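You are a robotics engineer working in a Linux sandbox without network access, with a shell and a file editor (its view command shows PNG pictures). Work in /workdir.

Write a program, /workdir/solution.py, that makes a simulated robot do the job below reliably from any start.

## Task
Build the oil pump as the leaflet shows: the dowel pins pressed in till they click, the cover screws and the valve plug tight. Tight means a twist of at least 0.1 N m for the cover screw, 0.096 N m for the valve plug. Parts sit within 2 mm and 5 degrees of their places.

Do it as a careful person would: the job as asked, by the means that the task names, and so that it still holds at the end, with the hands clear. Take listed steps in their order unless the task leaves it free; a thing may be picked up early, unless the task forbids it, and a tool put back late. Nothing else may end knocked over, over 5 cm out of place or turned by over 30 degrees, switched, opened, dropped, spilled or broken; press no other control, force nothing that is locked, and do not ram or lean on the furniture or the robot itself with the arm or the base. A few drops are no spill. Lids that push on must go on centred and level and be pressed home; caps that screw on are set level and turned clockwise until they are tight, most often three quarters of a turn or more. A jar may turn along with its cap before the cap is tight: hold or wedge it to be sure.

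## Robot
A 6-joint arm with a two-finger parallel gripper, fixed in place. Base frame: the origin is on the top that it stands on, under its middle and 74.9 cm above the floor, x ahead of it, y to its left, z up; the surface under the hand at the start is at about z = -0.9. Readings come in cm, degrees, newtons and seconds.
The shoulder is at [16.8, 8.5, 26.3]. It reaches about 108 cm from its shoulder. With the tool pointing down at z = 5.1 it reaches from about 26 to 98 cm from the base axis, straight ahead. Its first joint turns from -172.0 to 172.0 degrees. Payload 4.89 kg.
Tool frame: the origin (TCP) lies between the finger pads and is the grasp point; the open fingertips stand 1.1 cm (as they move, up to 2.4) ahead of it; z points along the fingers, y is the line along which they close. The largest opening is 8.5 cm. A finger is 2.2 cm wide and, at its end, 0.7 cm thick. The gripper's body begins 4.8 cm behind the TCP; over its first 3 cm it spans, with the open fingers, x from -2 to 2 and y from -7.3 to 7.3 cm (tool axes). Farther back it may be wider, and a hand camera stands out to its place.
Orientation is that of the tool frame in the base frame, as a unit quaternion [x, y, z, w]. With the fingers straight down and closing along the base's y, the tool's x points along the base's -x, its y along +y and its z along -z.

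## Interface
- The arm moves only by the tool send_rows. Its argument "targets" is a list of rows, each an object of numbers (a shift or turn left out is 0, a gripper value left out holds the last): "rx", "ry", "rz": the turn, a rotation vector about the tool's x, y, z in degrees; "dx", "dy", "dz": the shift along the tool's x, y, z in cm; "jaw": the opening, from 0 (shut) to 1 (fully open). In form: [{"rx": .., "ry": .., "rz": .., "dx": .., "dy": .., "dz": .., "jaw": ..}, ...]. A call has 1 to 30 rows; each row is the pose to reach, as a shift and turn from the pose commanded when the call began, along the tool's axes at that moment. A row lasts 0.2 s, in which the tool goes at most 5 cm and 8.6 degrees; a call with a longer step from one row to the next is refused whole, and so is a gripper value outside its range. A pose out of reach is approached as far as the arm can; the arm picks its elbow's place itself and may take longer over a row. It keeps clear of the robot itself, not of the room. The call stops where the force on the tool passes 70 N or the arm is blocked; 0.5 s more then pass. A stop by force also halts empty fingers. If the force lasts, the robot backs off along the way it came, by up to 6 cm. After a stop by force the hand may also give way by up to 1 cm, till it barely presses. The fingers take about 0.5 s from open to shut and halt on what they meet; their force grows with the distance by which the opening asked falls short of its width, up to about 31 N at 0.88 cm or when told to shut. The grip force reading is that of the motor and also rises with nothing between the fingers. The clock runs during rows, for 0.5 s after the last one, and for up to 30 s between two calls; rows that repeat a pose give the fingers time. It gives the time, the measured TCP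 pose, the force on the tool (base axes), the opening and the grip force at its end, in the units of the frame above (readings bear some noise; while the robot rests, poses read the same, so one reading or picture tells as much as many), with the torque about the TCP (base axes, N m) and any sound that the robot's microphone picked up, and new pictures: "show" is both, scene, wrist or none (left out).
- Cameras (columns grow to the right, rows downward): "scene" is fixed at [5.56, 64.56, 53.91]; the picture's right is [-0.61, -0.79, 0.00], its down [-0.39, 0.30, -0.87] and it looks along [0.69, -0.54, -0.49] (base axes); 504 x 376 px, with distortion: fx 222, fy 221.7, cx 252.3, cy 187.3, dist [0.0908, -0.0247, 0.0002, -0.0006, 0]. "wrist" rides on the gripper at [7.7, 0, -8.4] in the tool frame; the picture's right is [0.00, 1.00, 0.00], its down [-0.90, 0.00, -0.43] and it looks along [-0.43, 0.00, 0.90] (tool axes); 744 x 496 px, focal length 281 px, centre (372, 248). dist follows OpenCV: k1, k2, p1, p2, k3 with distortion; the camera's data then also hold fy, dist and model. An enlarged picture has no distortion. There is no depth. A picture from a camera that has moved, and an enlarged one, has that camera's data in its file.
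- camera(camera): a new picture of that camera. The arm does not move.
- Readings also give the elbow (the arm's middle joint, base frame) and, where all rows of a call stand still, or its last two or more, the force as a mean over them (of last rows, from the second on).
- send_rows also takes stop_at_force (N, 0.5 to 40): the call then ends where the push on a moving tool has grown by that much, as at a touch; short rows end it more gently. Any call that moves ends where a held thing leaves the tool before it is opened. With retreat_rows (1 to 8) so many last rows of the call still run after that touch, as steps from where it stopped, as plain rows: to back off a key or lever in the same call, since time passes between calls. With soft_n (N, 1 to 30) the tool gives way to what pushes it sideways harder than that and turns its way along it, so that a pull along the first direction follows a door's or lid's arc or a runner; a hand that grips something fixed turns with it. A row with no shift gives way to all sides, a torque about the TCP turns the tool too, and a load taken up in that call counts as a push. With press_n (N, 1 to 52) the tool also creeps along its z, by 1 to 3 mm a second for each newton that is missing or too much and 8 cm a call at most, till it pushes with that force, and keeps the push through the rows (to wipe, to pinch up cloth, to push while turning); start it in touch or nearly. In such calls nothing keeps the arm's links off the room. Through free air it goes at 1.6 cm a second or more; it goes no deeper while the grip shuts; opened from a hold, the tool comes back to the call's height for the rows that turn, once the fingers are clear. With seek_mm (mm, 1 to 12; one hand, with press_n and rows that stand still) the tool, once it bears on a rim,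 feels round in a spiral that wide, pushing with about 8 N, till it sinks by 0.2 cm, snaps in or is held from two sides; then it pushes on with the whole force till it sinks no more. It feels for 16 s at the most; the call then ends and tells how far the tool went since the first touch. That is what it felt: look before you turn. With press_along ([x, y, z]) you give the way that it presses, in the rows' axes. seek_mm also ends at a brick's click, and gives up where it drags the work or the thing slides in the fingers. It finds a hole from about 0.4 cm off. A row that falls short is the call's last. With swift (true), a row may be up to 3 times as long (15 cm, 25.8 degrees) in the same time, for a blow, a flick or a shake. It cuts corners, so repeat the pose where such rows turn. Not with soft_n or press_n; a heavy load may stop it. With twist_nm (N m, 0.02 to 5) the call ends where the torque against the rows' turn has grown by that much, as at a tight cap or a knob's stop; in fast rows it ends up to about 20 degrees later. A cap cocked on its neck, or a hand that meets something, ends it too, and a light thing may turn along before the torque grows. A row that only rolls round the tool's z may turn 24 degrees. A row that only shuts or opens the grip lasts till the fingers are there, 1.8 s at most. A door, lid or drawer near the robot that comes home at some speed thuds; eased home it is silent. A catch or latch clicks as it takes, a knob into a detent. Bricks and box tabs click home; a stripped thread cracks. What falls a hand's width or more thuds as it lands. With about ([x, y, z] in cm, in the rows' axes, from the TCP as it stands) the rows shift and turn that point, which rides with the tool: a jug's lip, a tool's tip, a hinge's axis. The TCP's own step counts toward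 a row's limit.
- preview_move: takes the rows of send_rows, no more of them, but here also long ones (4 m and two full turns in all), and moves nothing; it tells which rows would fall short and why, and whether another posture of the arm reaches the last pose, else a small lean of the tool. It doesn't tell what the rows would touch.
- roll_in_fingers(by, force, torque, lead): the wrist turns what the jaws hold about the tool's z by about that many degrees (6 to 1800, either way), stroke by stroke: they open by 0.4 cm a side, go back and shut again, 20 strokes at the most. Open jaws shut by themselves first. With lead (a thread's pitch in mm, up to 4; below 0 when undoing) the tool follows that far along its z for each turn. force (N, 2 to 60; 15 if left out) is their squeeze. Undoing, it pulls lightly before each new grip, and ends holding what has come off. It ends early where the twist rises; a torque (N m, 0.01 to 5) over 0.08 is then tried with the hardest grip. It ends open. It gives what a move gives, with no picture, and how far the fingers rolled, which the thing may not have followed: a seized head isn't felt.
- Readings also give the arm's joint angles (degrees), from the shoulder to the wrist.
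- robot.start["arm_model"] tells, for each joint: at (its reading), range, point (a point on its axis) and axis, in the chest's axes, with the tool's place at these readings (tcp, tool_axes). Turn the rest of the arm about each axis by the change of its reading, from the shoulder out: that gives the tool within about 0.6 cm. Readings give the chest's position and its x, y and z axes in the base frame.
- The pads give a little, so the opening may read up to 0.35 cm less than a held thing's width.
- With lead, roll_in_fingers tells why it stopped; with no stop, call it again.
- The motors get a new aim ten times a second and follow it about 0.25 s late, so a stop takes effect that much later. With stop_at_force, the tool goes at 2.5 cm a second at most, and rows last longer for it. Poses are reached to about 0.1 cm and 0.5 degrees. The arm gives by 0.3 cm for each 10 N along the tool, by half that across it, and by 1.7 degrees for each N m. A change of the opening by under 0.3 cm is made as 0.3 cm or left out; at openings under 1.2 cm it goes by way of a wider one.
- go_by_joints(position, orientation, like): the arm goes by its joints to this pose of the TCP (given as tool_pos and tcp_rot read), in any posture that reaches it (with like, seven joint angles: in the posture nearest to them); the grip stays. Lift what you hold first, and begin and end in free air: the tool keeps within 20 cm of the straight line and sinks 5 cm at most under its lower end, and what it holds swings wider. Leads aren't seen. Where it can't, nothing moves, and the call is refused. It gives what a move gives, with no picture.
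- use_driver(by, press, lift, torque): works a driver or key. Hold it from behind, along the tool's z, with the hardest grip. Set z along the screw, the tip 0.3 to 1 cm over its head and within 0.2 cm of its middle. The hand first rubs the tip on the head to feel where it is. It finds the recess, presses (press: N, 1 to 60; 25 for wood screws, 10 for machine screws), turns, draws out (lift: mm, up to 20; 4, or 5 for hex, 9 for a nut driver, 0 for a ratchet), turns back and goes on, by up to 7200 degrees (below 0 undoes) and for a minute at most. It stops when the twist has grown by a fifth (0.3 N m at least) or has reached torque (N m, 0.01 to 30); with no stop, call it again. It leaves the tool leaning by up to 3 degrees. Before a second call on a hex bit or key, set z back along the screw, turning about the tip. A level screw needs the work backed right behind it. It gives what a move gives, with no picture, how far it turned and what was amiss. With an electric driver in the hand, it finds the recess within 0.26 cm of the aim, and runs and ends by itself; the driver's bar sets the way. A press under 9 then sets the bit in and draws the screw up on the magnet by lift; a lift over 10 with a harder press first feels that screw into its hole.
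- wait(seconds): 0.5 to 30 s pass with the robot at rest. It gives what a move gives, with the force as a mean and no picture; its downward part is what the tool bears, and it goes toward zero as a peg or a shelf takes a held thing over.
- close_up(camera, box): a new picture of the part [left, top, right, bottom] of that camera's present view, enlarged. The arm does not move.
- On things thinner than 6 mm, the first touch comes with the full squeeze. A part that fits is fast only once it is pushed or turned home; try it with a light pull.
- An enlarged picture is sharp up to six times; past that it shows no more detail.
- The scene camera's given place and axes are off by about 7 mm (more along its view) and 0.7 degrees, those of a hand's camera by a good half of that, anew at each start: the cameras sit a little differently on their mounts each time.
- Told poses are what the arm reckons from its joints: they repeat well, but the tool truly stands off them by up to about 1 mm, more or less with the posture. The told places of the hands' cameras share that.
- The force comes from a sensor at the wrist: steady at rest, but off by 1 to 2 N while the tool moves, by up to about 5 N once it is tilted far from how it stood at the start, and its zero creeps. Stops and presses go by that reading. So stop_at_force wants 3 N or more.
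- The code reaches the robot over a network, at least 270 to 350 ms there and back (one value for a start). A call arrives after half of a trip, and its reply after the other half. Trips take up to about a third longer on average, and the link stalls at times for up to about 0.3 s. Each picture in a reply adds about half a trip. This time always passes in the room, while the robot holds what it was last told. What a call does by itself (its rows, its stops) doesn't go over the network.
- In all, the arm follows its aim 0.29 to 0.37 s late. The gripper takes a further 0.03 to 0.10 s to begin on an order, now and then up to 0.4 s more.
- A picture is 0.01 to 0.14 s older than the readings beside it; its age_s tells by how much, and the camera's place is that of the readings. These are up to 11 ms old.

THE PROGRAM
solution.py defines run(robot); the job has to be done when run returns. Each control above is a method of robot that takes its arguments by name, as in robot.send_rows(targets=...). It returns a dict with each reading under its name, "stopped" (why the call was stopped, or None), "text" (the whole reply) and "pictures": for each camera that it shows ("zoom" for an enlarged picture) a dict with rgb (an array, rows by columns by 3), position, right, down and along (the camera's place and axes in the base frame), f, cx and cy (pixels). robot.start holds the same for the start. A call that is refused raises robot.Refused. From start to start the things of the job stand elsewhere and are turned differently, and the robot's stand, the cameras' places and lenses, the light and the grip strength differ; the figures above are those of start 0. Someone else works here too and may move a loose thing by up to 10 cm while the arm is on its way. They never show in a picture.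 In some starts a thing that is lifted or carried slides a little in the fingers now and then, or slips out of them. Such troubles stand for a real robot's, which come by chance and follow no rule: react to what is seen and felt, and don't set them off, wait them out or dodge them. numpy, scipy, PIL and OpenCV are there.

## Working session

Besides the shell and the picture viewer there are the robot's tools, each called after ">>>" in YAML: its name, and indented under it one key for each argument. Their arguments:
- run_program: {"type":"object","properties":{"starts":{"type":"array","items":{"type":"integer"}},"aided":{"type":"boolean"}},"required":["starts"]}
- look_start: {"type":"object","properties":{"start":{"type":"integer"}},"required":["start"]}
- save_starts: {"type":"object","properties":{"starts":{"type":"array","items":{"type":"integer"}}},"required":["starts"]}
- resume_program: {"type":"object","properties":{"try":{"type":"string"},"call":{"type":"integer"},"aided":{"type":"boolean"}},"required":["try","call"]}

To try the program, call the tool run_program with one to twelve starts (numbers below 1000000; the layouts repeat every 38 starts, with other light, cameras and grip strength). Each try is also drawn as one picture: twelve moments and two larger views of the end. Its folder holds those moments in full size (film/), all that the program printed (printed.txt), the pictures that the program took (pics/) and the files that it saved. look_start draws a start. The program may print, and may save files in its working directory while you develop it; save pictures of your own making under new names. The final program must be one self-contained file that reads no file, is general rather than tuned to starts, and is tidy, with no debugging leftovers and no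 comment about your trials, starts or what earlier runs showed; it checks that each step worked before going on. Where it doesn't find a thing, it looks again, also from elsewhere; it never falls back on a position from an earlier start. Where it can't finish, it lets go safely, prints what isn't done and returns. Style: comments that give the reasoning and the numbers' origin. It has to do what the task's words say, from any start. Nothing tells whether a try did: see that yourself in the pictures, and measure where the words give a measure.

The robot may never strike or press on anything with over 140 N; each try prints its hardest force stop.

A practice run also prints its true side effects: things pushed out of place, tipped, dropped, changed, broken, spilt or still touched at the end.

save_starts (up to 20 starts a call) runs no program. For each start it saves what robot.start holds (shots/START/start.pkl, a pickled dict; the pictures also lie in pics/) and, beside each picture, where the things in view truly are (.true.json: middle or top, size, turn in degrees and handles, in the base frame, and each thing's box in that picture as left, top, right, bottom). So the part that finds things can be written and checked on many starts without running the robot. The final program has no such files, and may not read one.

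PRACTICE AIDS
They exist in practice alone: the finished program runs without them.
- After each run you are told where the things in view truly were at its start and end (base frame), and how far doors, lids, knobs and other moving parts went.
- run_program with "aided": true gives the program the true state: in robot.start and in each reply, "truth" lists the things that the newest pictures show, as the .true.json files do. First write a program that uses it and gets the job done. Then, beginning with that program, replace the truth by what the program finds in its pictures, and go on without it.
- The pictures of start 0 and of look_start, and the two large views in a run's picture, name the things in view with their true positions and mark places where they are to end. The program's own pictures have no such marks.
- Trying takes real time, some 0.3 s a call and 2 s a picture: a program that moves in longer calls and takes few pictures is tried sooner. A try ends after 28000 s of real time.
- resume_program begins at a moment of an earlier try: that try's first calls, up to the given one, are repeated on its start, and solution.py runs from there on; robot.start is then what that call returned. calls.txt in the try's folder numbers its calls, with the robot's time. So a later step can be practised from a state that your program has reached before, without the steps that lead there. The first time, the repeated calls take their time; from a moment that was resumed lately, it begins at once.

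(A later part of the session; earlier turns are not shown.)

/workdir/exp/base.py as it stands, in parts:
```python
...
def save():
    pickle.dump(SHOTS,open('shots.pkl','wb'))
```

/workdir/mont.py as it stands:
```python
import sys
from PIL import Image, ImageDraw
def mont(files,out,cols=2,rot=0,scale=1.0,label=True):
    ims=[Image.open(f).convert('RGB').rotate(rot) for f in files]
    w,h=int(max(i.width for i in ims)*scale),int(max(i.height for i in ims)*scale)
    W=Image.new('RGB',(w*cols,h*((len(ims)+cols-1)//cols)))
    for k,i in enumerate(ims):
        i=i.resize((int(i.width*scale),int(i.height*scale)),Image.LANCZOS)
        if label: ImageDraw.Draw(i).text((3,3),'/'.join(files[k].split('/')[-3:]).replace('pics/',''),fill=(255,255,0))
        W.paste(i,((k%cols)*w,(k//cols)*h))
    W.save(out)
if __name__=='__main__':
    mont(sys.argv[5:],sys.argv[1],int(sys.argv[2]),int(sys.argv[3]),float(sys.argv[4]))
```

```bash
cd /workdir; ls runs/005_start0 runs/005_start0/pics | grep -v json | tr '\n' ' '; P=runs/005_start0/pics; python3 mont.py pics/m.png 3 180 0.7 $P/00[3-9]_zoom.png $P/01[0-4]_zoom.png
cat > showp.py <<'E'
import sys,pickle
from PIL import Image,ImageDraw
S=pickle.load(open(sys.argv[1],'rb')); out=sys.argv[2]; cols=int(sys.argv[3]); sc=float(sys.argv[4]); names=sys.argv[5:] or list(S)
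w,h=int(744*sc),int(496*sc)
W=Image.new('RGB',(w*cols,h*((len(names)+cols-1)//cols)))
for k,n in enumerate(names):
    i=Image.fromarray(S[n]['rgb']).resize((w,h),Image.LANCZOS); ImageDraw.Draw(i).text((3,3),n,fill=(255,255,0)); W.paste(i,((k%cols)*w,(k//cols)*h))
W.save(out)
E
python3 showp.py runs/005_start0/shots.pkl pics/m2.png 2 1 pump0 pump1 pump2 pump3 pump4 pumpw1
python3 showp.py runs/005_start0/shots.pkl pics/m3.png 2 1 OR0 OR1 CV0 CV1 IR0 IR1
python3 showp.py runs/005_start0/shots.pkl pics/m4.png 2 1 SP0 SP1 PL0 PL1 DR0 DR1
python3 showp.py runs/005_start0/shots.pkl pics/m5.png 2 1 dw0 dw1 PG0 PG1 sc0 sc1 SB0 SB1
```

```text
runs/005_start0: calls.txt film film.png pics printed.txt shots.pkl solution.py  runs/005_start0/pics: 000_scene.png 000_wrist.png 002_wrist.png 004_zoom.png 005_zoom.png 006_zoom.png 007_zoom.png 008_zoom.png 009_zoom.png 010_zoom.png 011_zoom.png 012_zoom.png 013_zoom.png 015_zoom.png 016_zoom.png 018_wrist.png 020_zoom.png 021_wrist.png 022_zoom.png 023_wrist.png 025_zoom.png 026_wrist.png 028_zoom.png 029_wrist.png 030_zoom.png 033_zoom.png 035_zoom.png 038_zoom.png 040_zoom.png 043_zoom.png 045_zoom.png 048_zoom.png 050_zoom.png 053_zoom.png 055_zoom.png 058_zoom.png 060_zoom.png 063_zoom.png 065_zoom.png 068_zoom.png 070_zoom.png 073_zoom.png 075_zoom.png 078_zoom.png 080_zoom.png 
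```

View /workdir/pics/m.png

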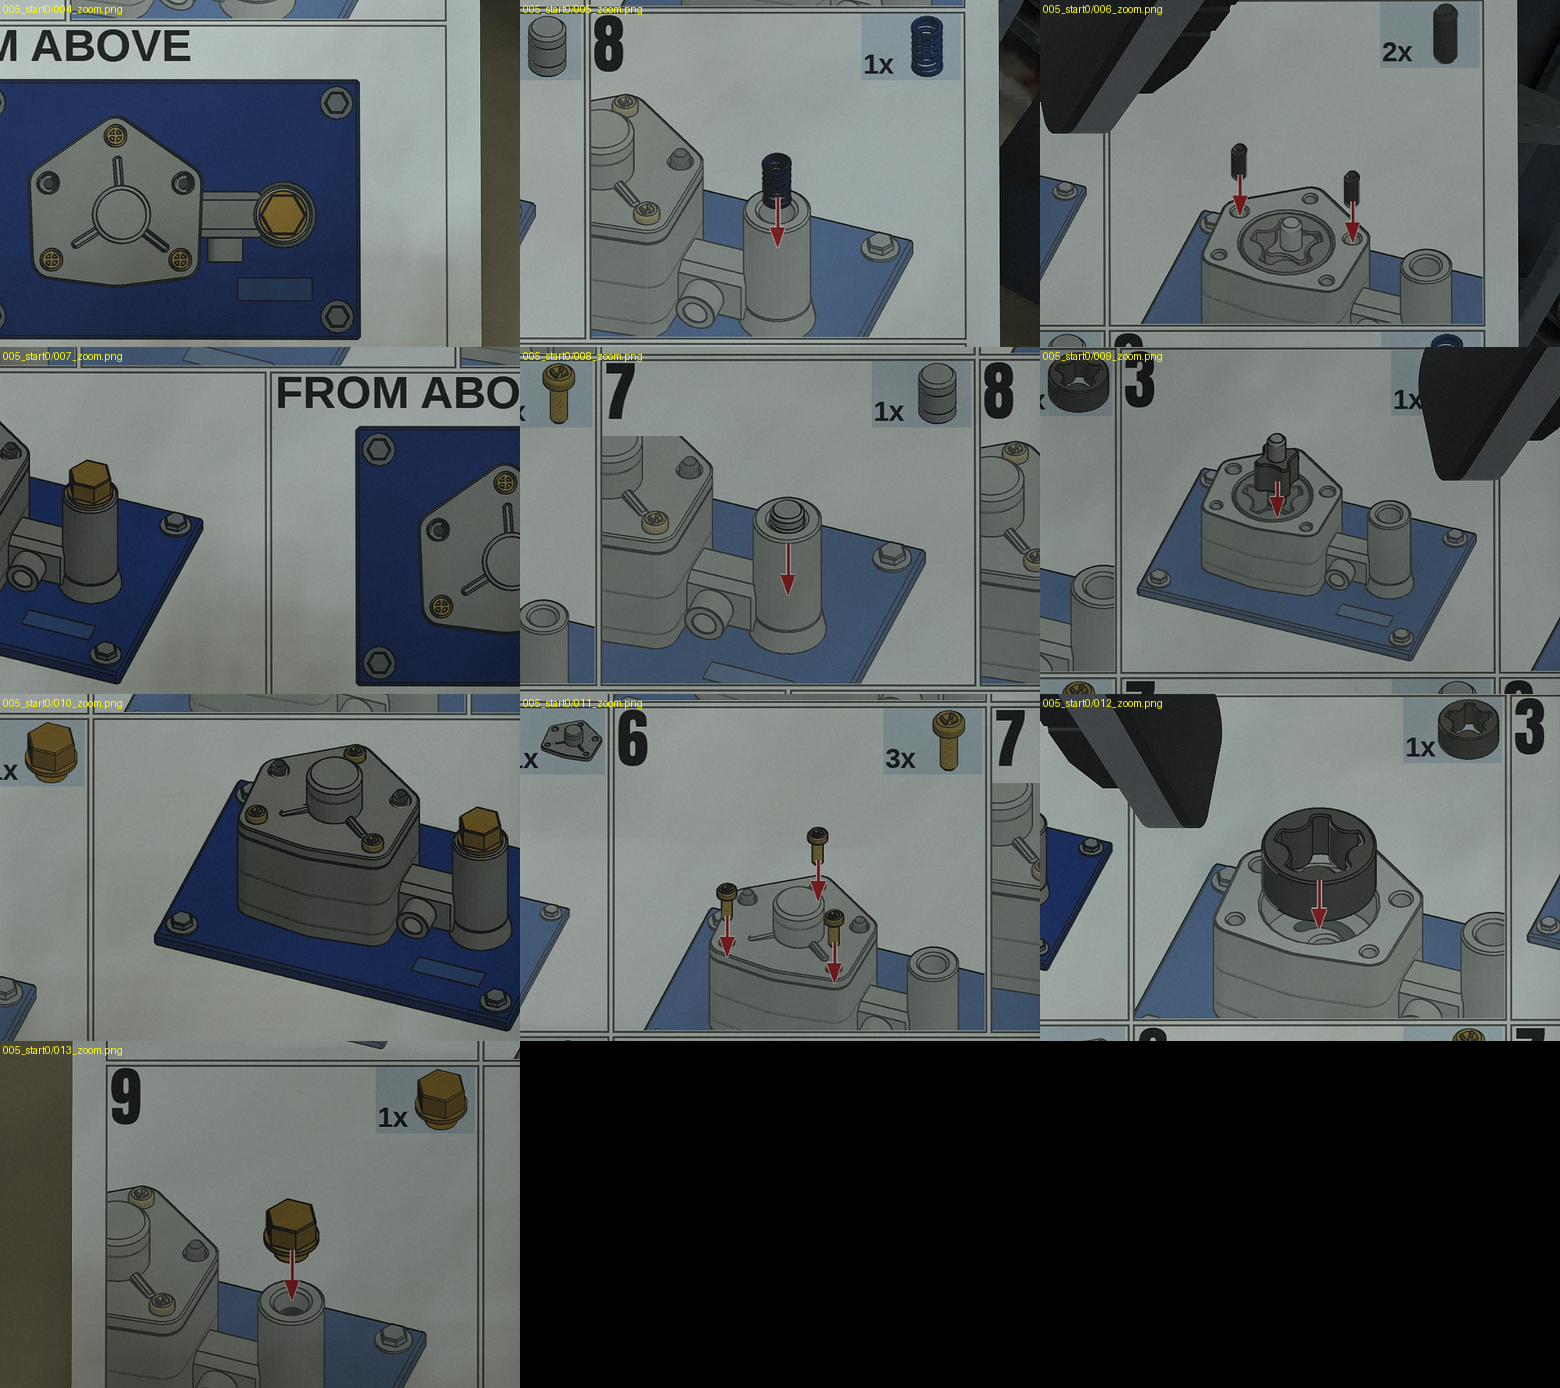

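View /workdir/pics/m2.png

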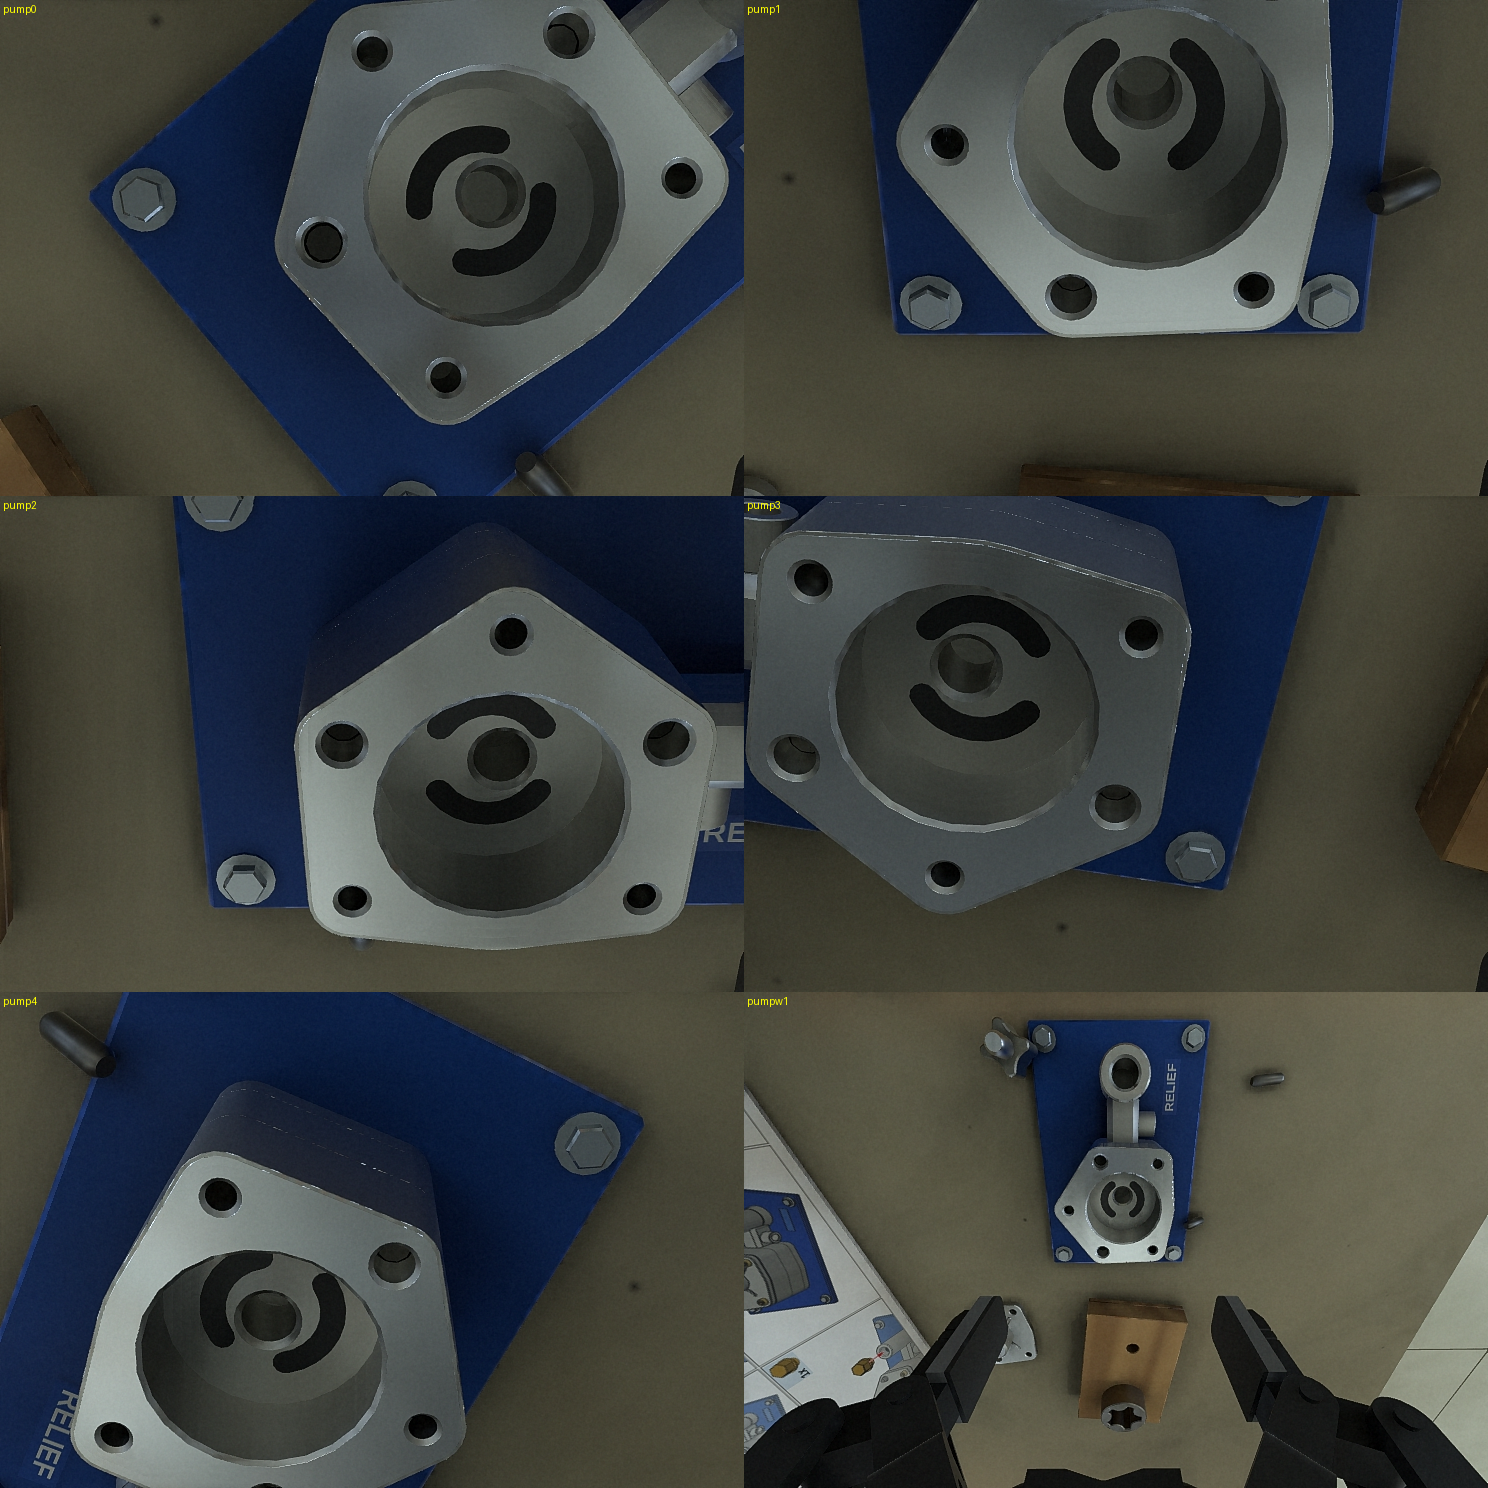

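View /workdir/pics/m3.png

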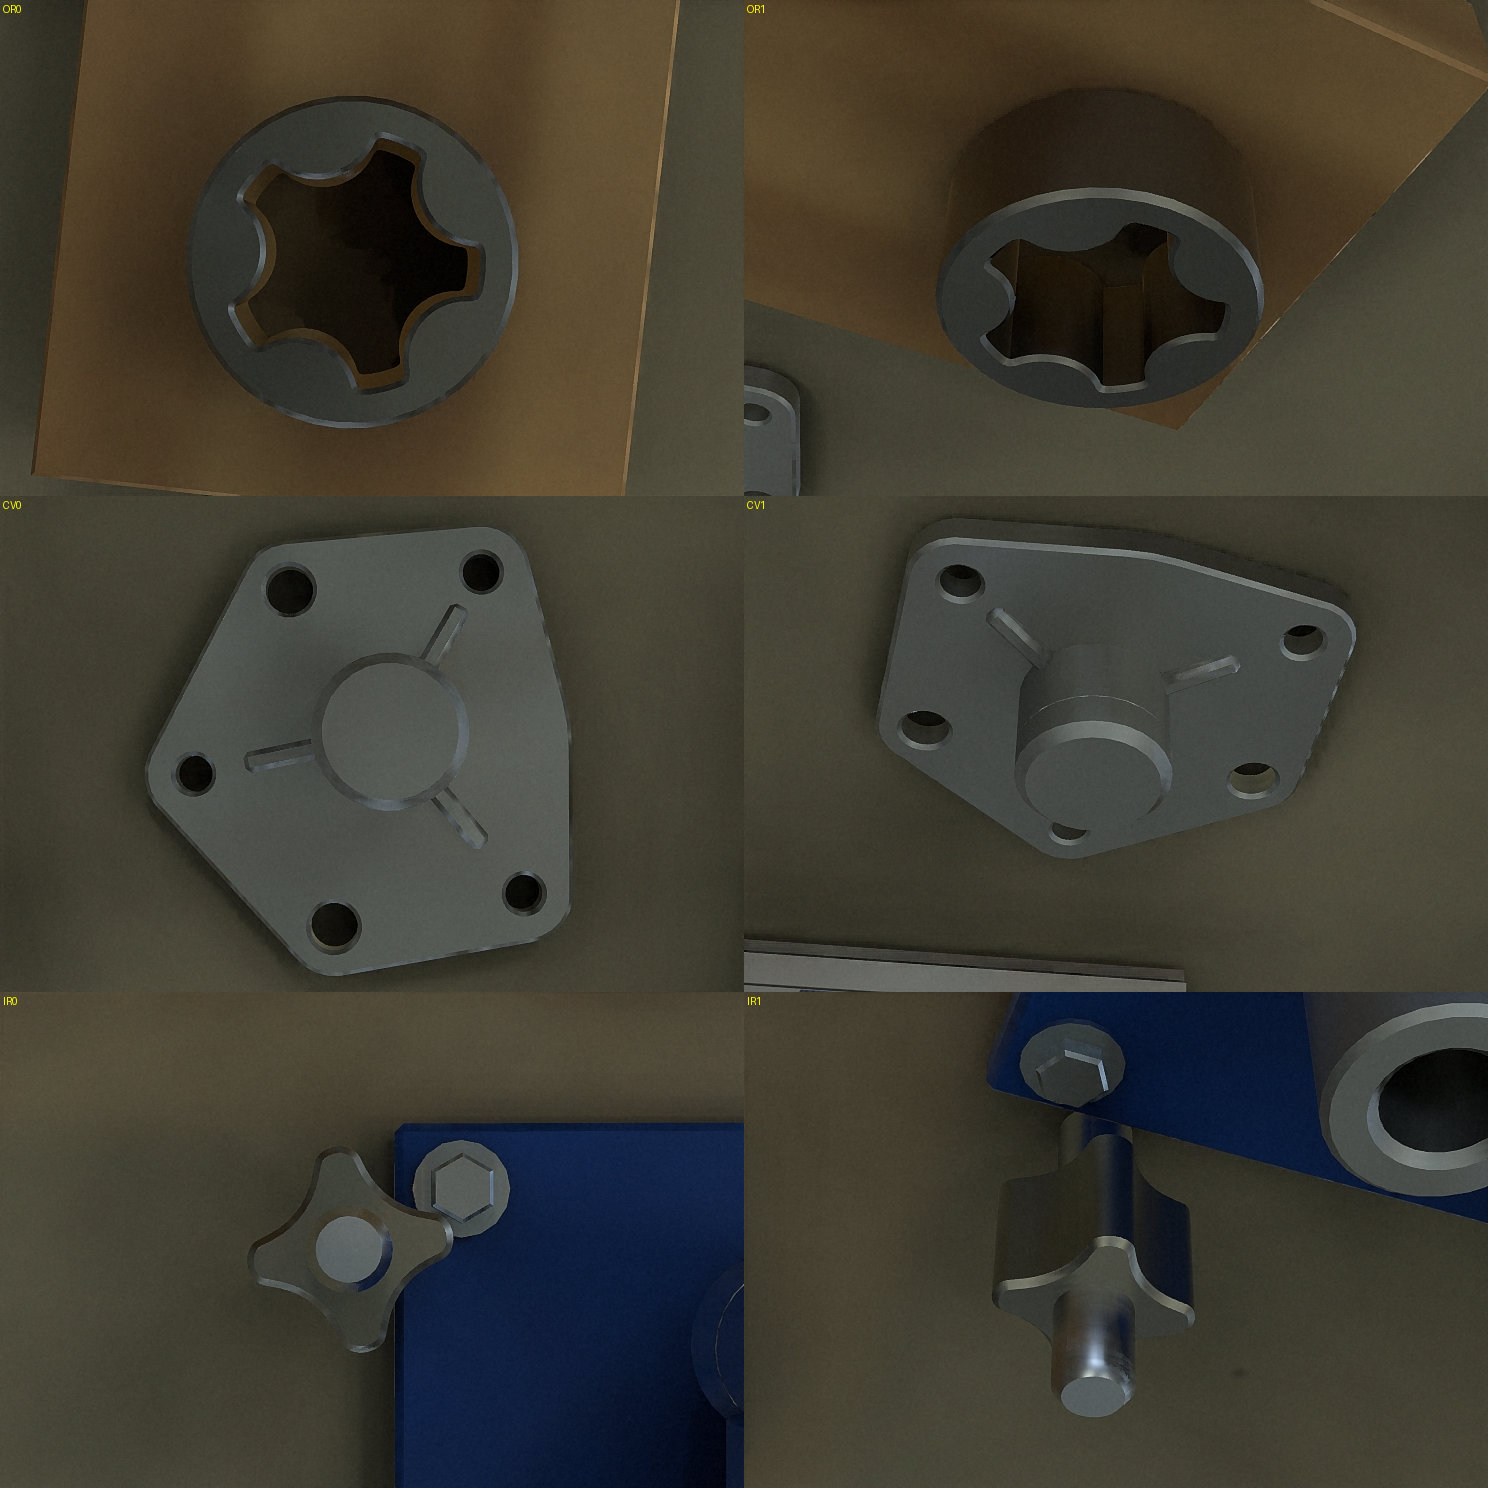

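View /workdir/pics/m4.png

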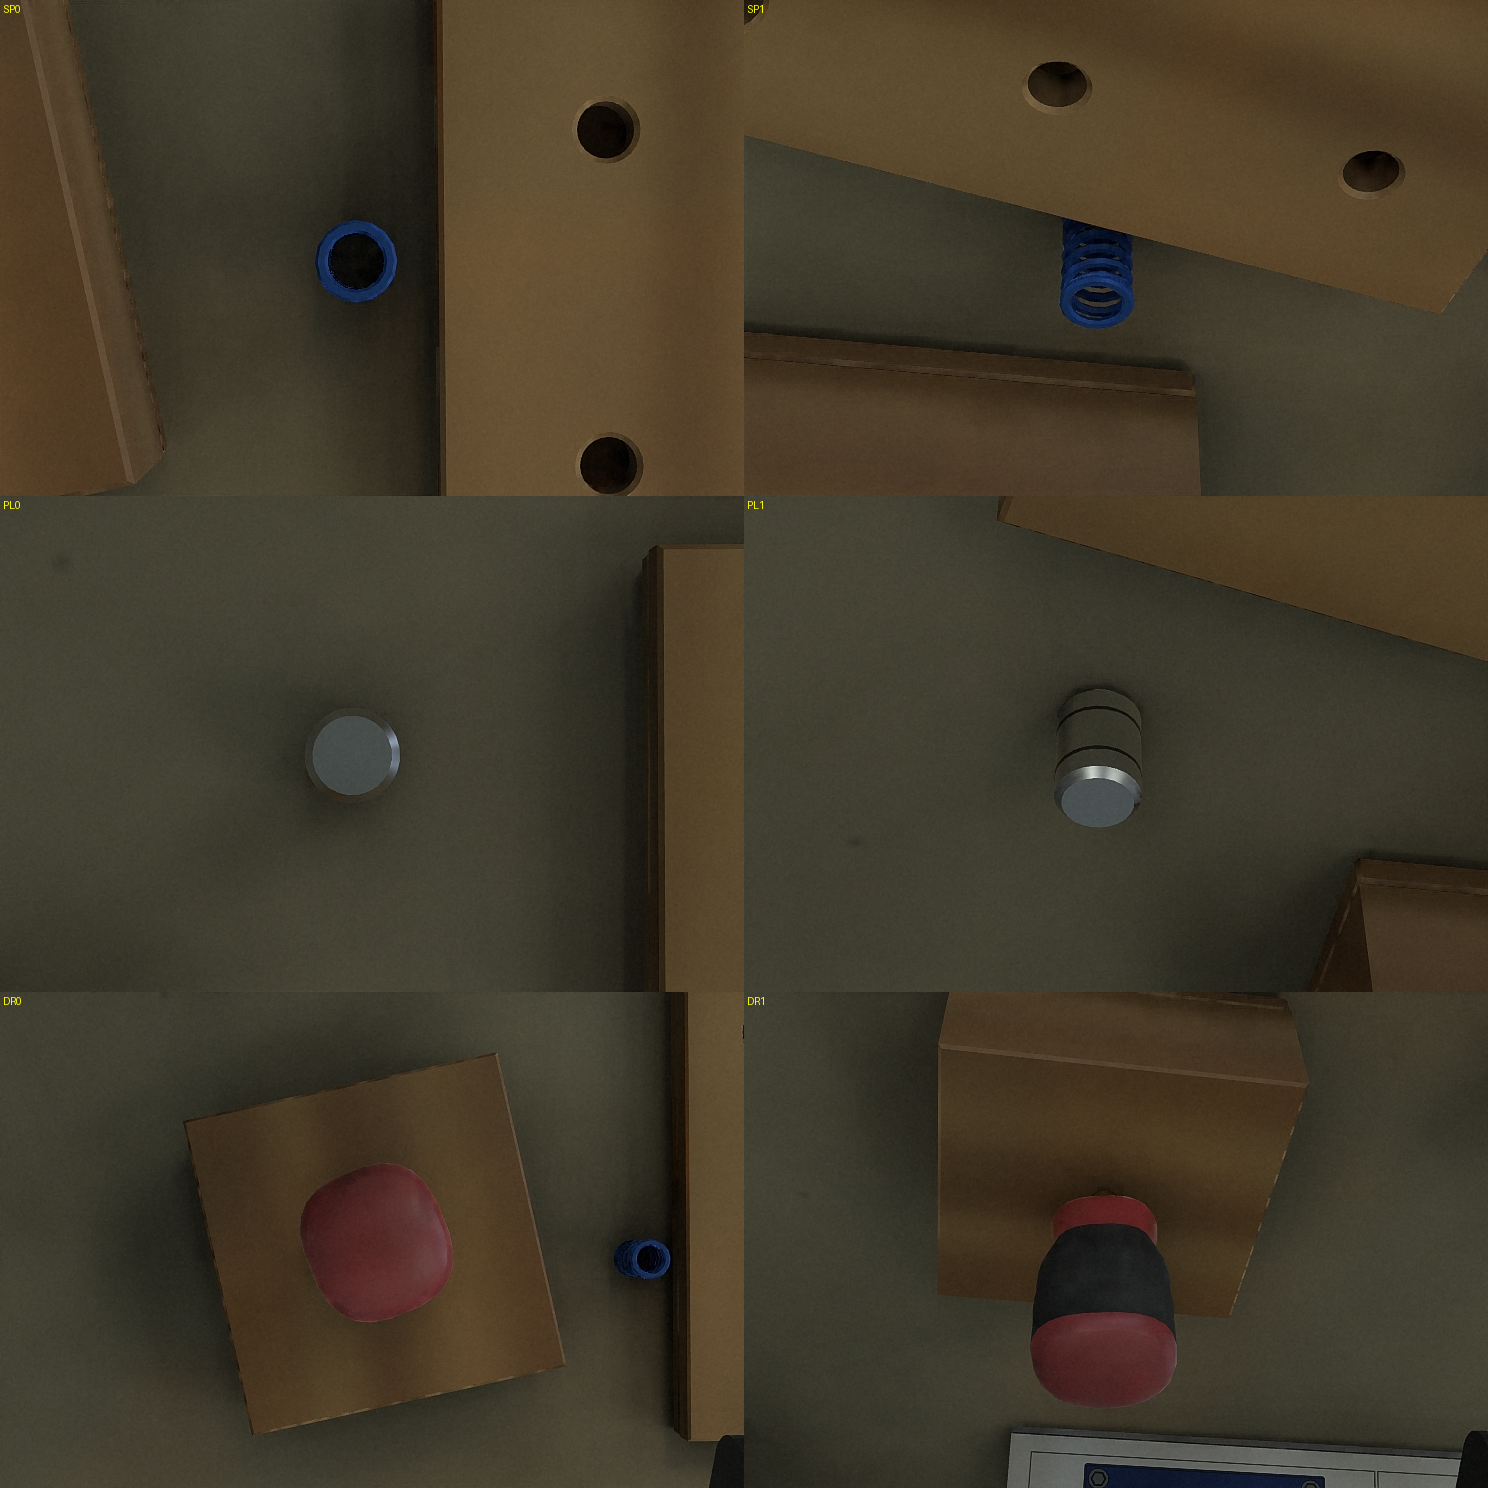

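View /workdir/pics/m5.png

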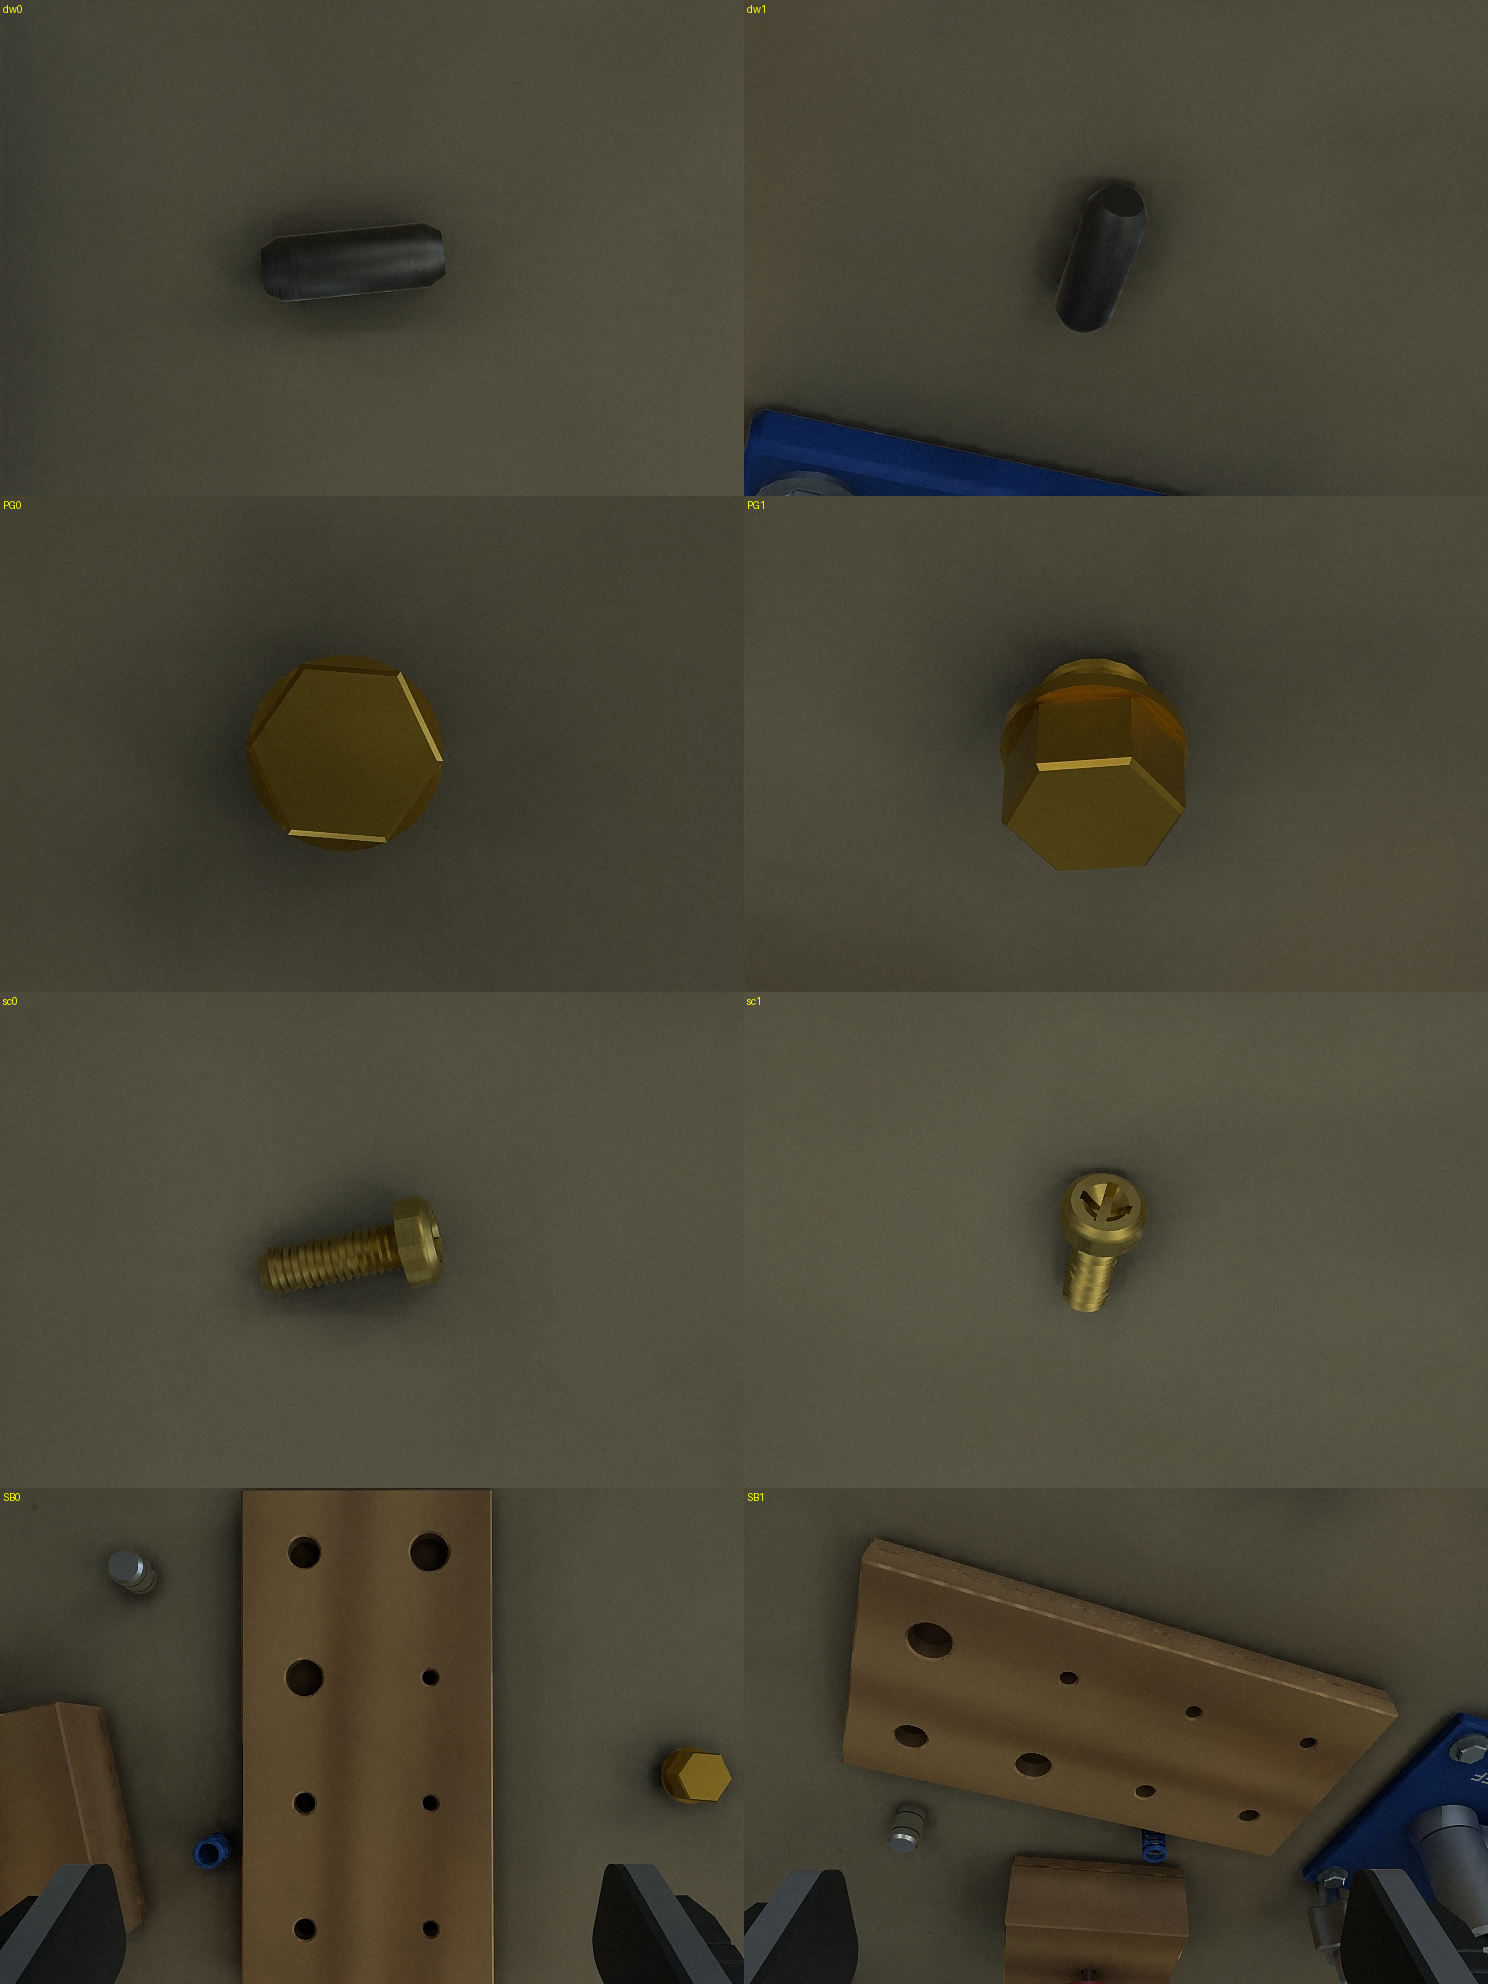

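```bash
cd /workdir; python3 mont.py pics/m.png 4 0 0.62 $(for i in $(seq 7 22); do echo shots/$i/pics/000_wrist.png; done); python3 mont.py pics/m2.png 4 0 0.62 $(for i in $(seq 23 37); do echo shots/$i/pics/000_wrist.png; done);  python3 mont.py pics/m3.png 4 0 0.9 $(for i in 1 2 3 4 6 8 9 11 13 16 25 27 32 33 34 37; do echo shots/$i/pics/000_scene.png; done)
python3 -c "
import pickle,json,numpy as np
sz={}
for i in range(38):
    s=pickle.load(open(f'shots/{i}/start.pkl','rb'))
    m=s['arm_model']
    print(i,s['pictures']['scene']['f'],s['pictures']['wrist']['f'],s['chest position'],s['joint angles'],m['range']==pickle.load(open('shots/0/start.pkl','rb'))['arm_model']['range'],m['point'][0])
    for c in ('scene','wrist'):
        for t in json.load(open(f'shots/{i}/pics/000_{c}.true.json'))['things']: sz.setdefault(t['name'],set()).add(tuple(t['size']))
print(sz)
"
```

```text
0 222.0 281.2 [0.02, -0.02, 26.3] [-51.8, -15.7, 0.0, 119.0, 103.3, 90.0, -51.8] True [6.0, 0.0, 0.0]
1 180.1 281.2 [0.0, 0.01, 26.3] [16.0, 7.6, 0.0, 109.1, 116.7, 90.0, 16.0] True [6.0, 0.0, 0.0]
2 231.6 281.2 [-0.0, 0.01, 26.29] [-53.9, 15.9, 0.0, 99.1, 115.0, 90.0, -53.9] True [6.0, 0.0, 0.0]
3 245.7 281.2 [0.01, 0.0, 26.31] [-62.7, 9.1, 0.0, 95.7, 104.8, 90.0, -62.8] True [6.0, 0.0, 0.0]
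4 223.7 281.2 [-0.01, 0.0, 26.3] [5.4, -8.5, 0.0, 115.4, 107.1, 90.0, 5.5] True [6.0, 0.0, 0.0]
5 220.4 281.2 [-0.01, 0.01, 26.3] [-62.6, 14.1, 0.0, 101.7, 115.8, 90.0, -62.6] True [6.0, 0.0, 0.0]
6 188.6 281.2 [-0.01, 0.01, 26.33] [-15.3, 7.5, 0.0, 107.7, 115.2, 90.0, -15.3] True [6.0, 0.0, 0.0]
7 182.3 281.2 [-0.02, 0.0, 26.29] [-68.6, -11.0, 0.0, 115.9, 104.9, 90.1, -68.7] True [6.0, 0.0, 0.0]
8 163.0 281.2 [0.01, 0.0, 26.3] [-40.7, -8.9, 0.0, 112.6, 103.8, 90.0, -40.7] True [6.0, 0.0, 0.0]
9 330.3 281.2 [0.0, -0.01, 26.29] [-40.8, 0.3, 0.0, 111.5, 111.8, 90.1, -40.8] True [6.0, 0.0, 0.0]
10 211.1 281.2 [0.0, -0.0, 26.3] [-58.5, -2.8, 0.0, 118.6, 115.8, 90.0, -58.5] True [6.0, 0.0, 0.0]
11 178.3 281.2 [-0.0, 0.01, 26.31] [-62.1, -0.4, 0.0, 107.2, 106.8, 90.0, -62.2] True [6.0, 0.0, 0.0]
12 211.1 281.2 [-0.0, 0.02, 26.3] [-30.5, -7.5, 0.0, 116.0, 108.7, 90.0, -30.5] True [6.0, 0.0, 0.0]
13 197.8 281.2 [0.01, -0.02, 26.31] [-62.4, -6.0, 0.0, 109.5, 103.5, 90.0, -62.4] True [6.0, 0.0, 0.0]
14 222.3 281.2 [0.01, 0.0, 26.31] [-69.2, -2.8, 0.0, 104.1, 101.4, 90.0, -69.3] True [6.0, 0.0, 0.0]
15 224.6 281.2 [0.01, 0.01, 26.29] [23.5, -3.4, 0.0, 113.5, 110.0, 89.9, 23.6] True [6.0, 0.0, 0.0]
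16 224.6 281.2 [0.02, 0.0, 26.3] [-74.6, -5.7, 0.0, 110.5, 104.8, 89.9, -74.6] True [6.0, 0.0, 0.0]
17 234.1 281.2 [0.01, 0.02, 26.3] [-2.7, 7.6, 0.0, 110.3, 117.9, 90.0, -2.7] True [6.0, 0.0, 0.0]
18 179.1 281.2 [-0.01, -0.02, 26.3] [6.4, -13.3, 0.0, 120.1, 106.9, 90.0, 6.4] True [6.0, 0.0, 0.0]
19 177.1 281.2 [0.02, 0.0, 26.3] [-10.8, 5.6, 0.0, 95.6, 101.2, 90.0, -10.8] True [6.0, 0.0, 0.0]
20 198.0 281.2 [0.0, 0.0, 26.31] [-27.1, -18.8, 0.0, 119.1, 100.5, 90.1, -27.1] True [6.0, 0.0, 0.0]
21 220.4 281.2 [0.01, 0.02, 26.31] [-25.0, 2.5, 0.0, 108.5, 111.1, 90.0, -25.0] True [6.0, 0.0, 0.0]
22 171.2 281.2 [0.02, 0.01, 26.29] [-79.0, 14.0, 0.0, 86.5, 100.4, 90.0, -79.0] True [6.0, 0.0, 0.0]
23 188.8 281.2 [-0.02, 0.01, 26.31] [-51.5, -7.0, 0.0, 121.6, 114.5, 89.9, -51.4] True [6.0, 0.0, 0.0]
24 188.4 281.2 [-0.01, -0.01, 26.28] [-35.8, 10.8, 0.0, 97.9, 108.7, 90.0, -35.8] True [6.0, 0.0, 0.0]
25 173.8 281.2 [0.01, -0.01, 26.29] [13.1, 6.9, 0.0, 110.1, 117.0, 90.1, 13.0] True [6.0, 0.0, 0.0]
26 194.1 281.2 [-0.01, -0.01, 26.3] [-57.7, -14.6, 0.0, 115.7, 101.1, 89.9, -57.7] True [6.0, 0.0, 0.0]
27 184.0 281.2 [0.0, 0.0, 26.3] [-95.1, 14.3, 0.0, 97.4, 111.7, 90.0, -95.0] True [6.0, 0.0, 0.0]
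28 235.2 281.2 [-0.0, 0.01, 26.3] [-61.0, -2.6, 0.0, 120.8, 118.3, 90.0, -61.0] True [6.0, 0.0, 0.0]
29 213.3 281.2 [-0.01, -0.01, 26.31] [-72.7, 3.5, 0.0, 112.7, 116.2, 90.0, -72.7] True [6.0, 0.0, 0.0]
30 163.7 281.2 [-0.01, 0.0, 26.29] [17.7, -12.3, 0.0, 124.5, 112.2, 90.0, 17.7] True [6.0, 0.0, 0.0]
31 299.5 281.2 [0.01, -0.01, 26.31] [-21.2, 5.8, 0.0, 111.5, 117.2, 90.0, -21.2] True [6.0, 0.0, 0.0]
32 167.5 281.2 [-0.0, -0.0, 26.29] [-90.0, 10.4, 0.0, 99.5, 109.9, 90.0, -90.1] True [6.0, 0.0, 0.0]
33 247.6 281.2 [0.01, 0.01, 26.27] [70.8, 18.6, 0.0, 90.9, 109.5, 90.0, 70.6] True [6.0, 0.0, 0.0]
34 190.7 281.2 [0.0, -0.01, 26.29] [26.4, -12.1, 0.0, 114.8, 102.7, 90.0, 26.4] True [6.0, 0.0, 0.0]
35 192.6 281.2 [-0.01, 0.01, 26.31] [-57.9, 5.8, 0.0, 110.4, 116.1, 90.0, -57.7] True [6.0, 0.0, 0.0]
36 253.4 281.2 [0.0, 0.01, 26.29] [-1.6, 0.0, 0.0, 106.5, 106.5, 90.0, -1.5] True [6.0, 0.0, 0.0]
37 326.4 281.2 [0.02, -0.01, 26.32] [-84.4, -7.6, 0.0, 120.6, 113.0, 90.0, -84.4] True [6.0, 0.0, 0.0]
{'outer rotor': {(5.0, 4.9, 2.3)}, 'inner rotor': {(2.4, 2.4, 5.7)}, 'pump cover': {(8.4, 8.2, 2.9)}, 'relief plunger': {(1.4, 1.4, 2.0)}, 'relief spring': {(1.2, 1.2, 2.1)}, 'dowel pin': {(0.8, 0.8, 2.2)}, 'cover screw': {(1.1, 1.1, 2.2)}, 'valve plug': {(2.3, 2.3, 2.1)}, 'leaflet': {(42.0, 19.3, 26.5)}, 'stubby screwdriver': {(9.5, 3.6, 3.3)}, 'screwdriver stand': {(9.0, 9.0, 4.2)}, 'screw block': {(20.0, 10.0, 1.7)}, 'rotor block': {(16.0, 10.0, 2.9)}}
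```

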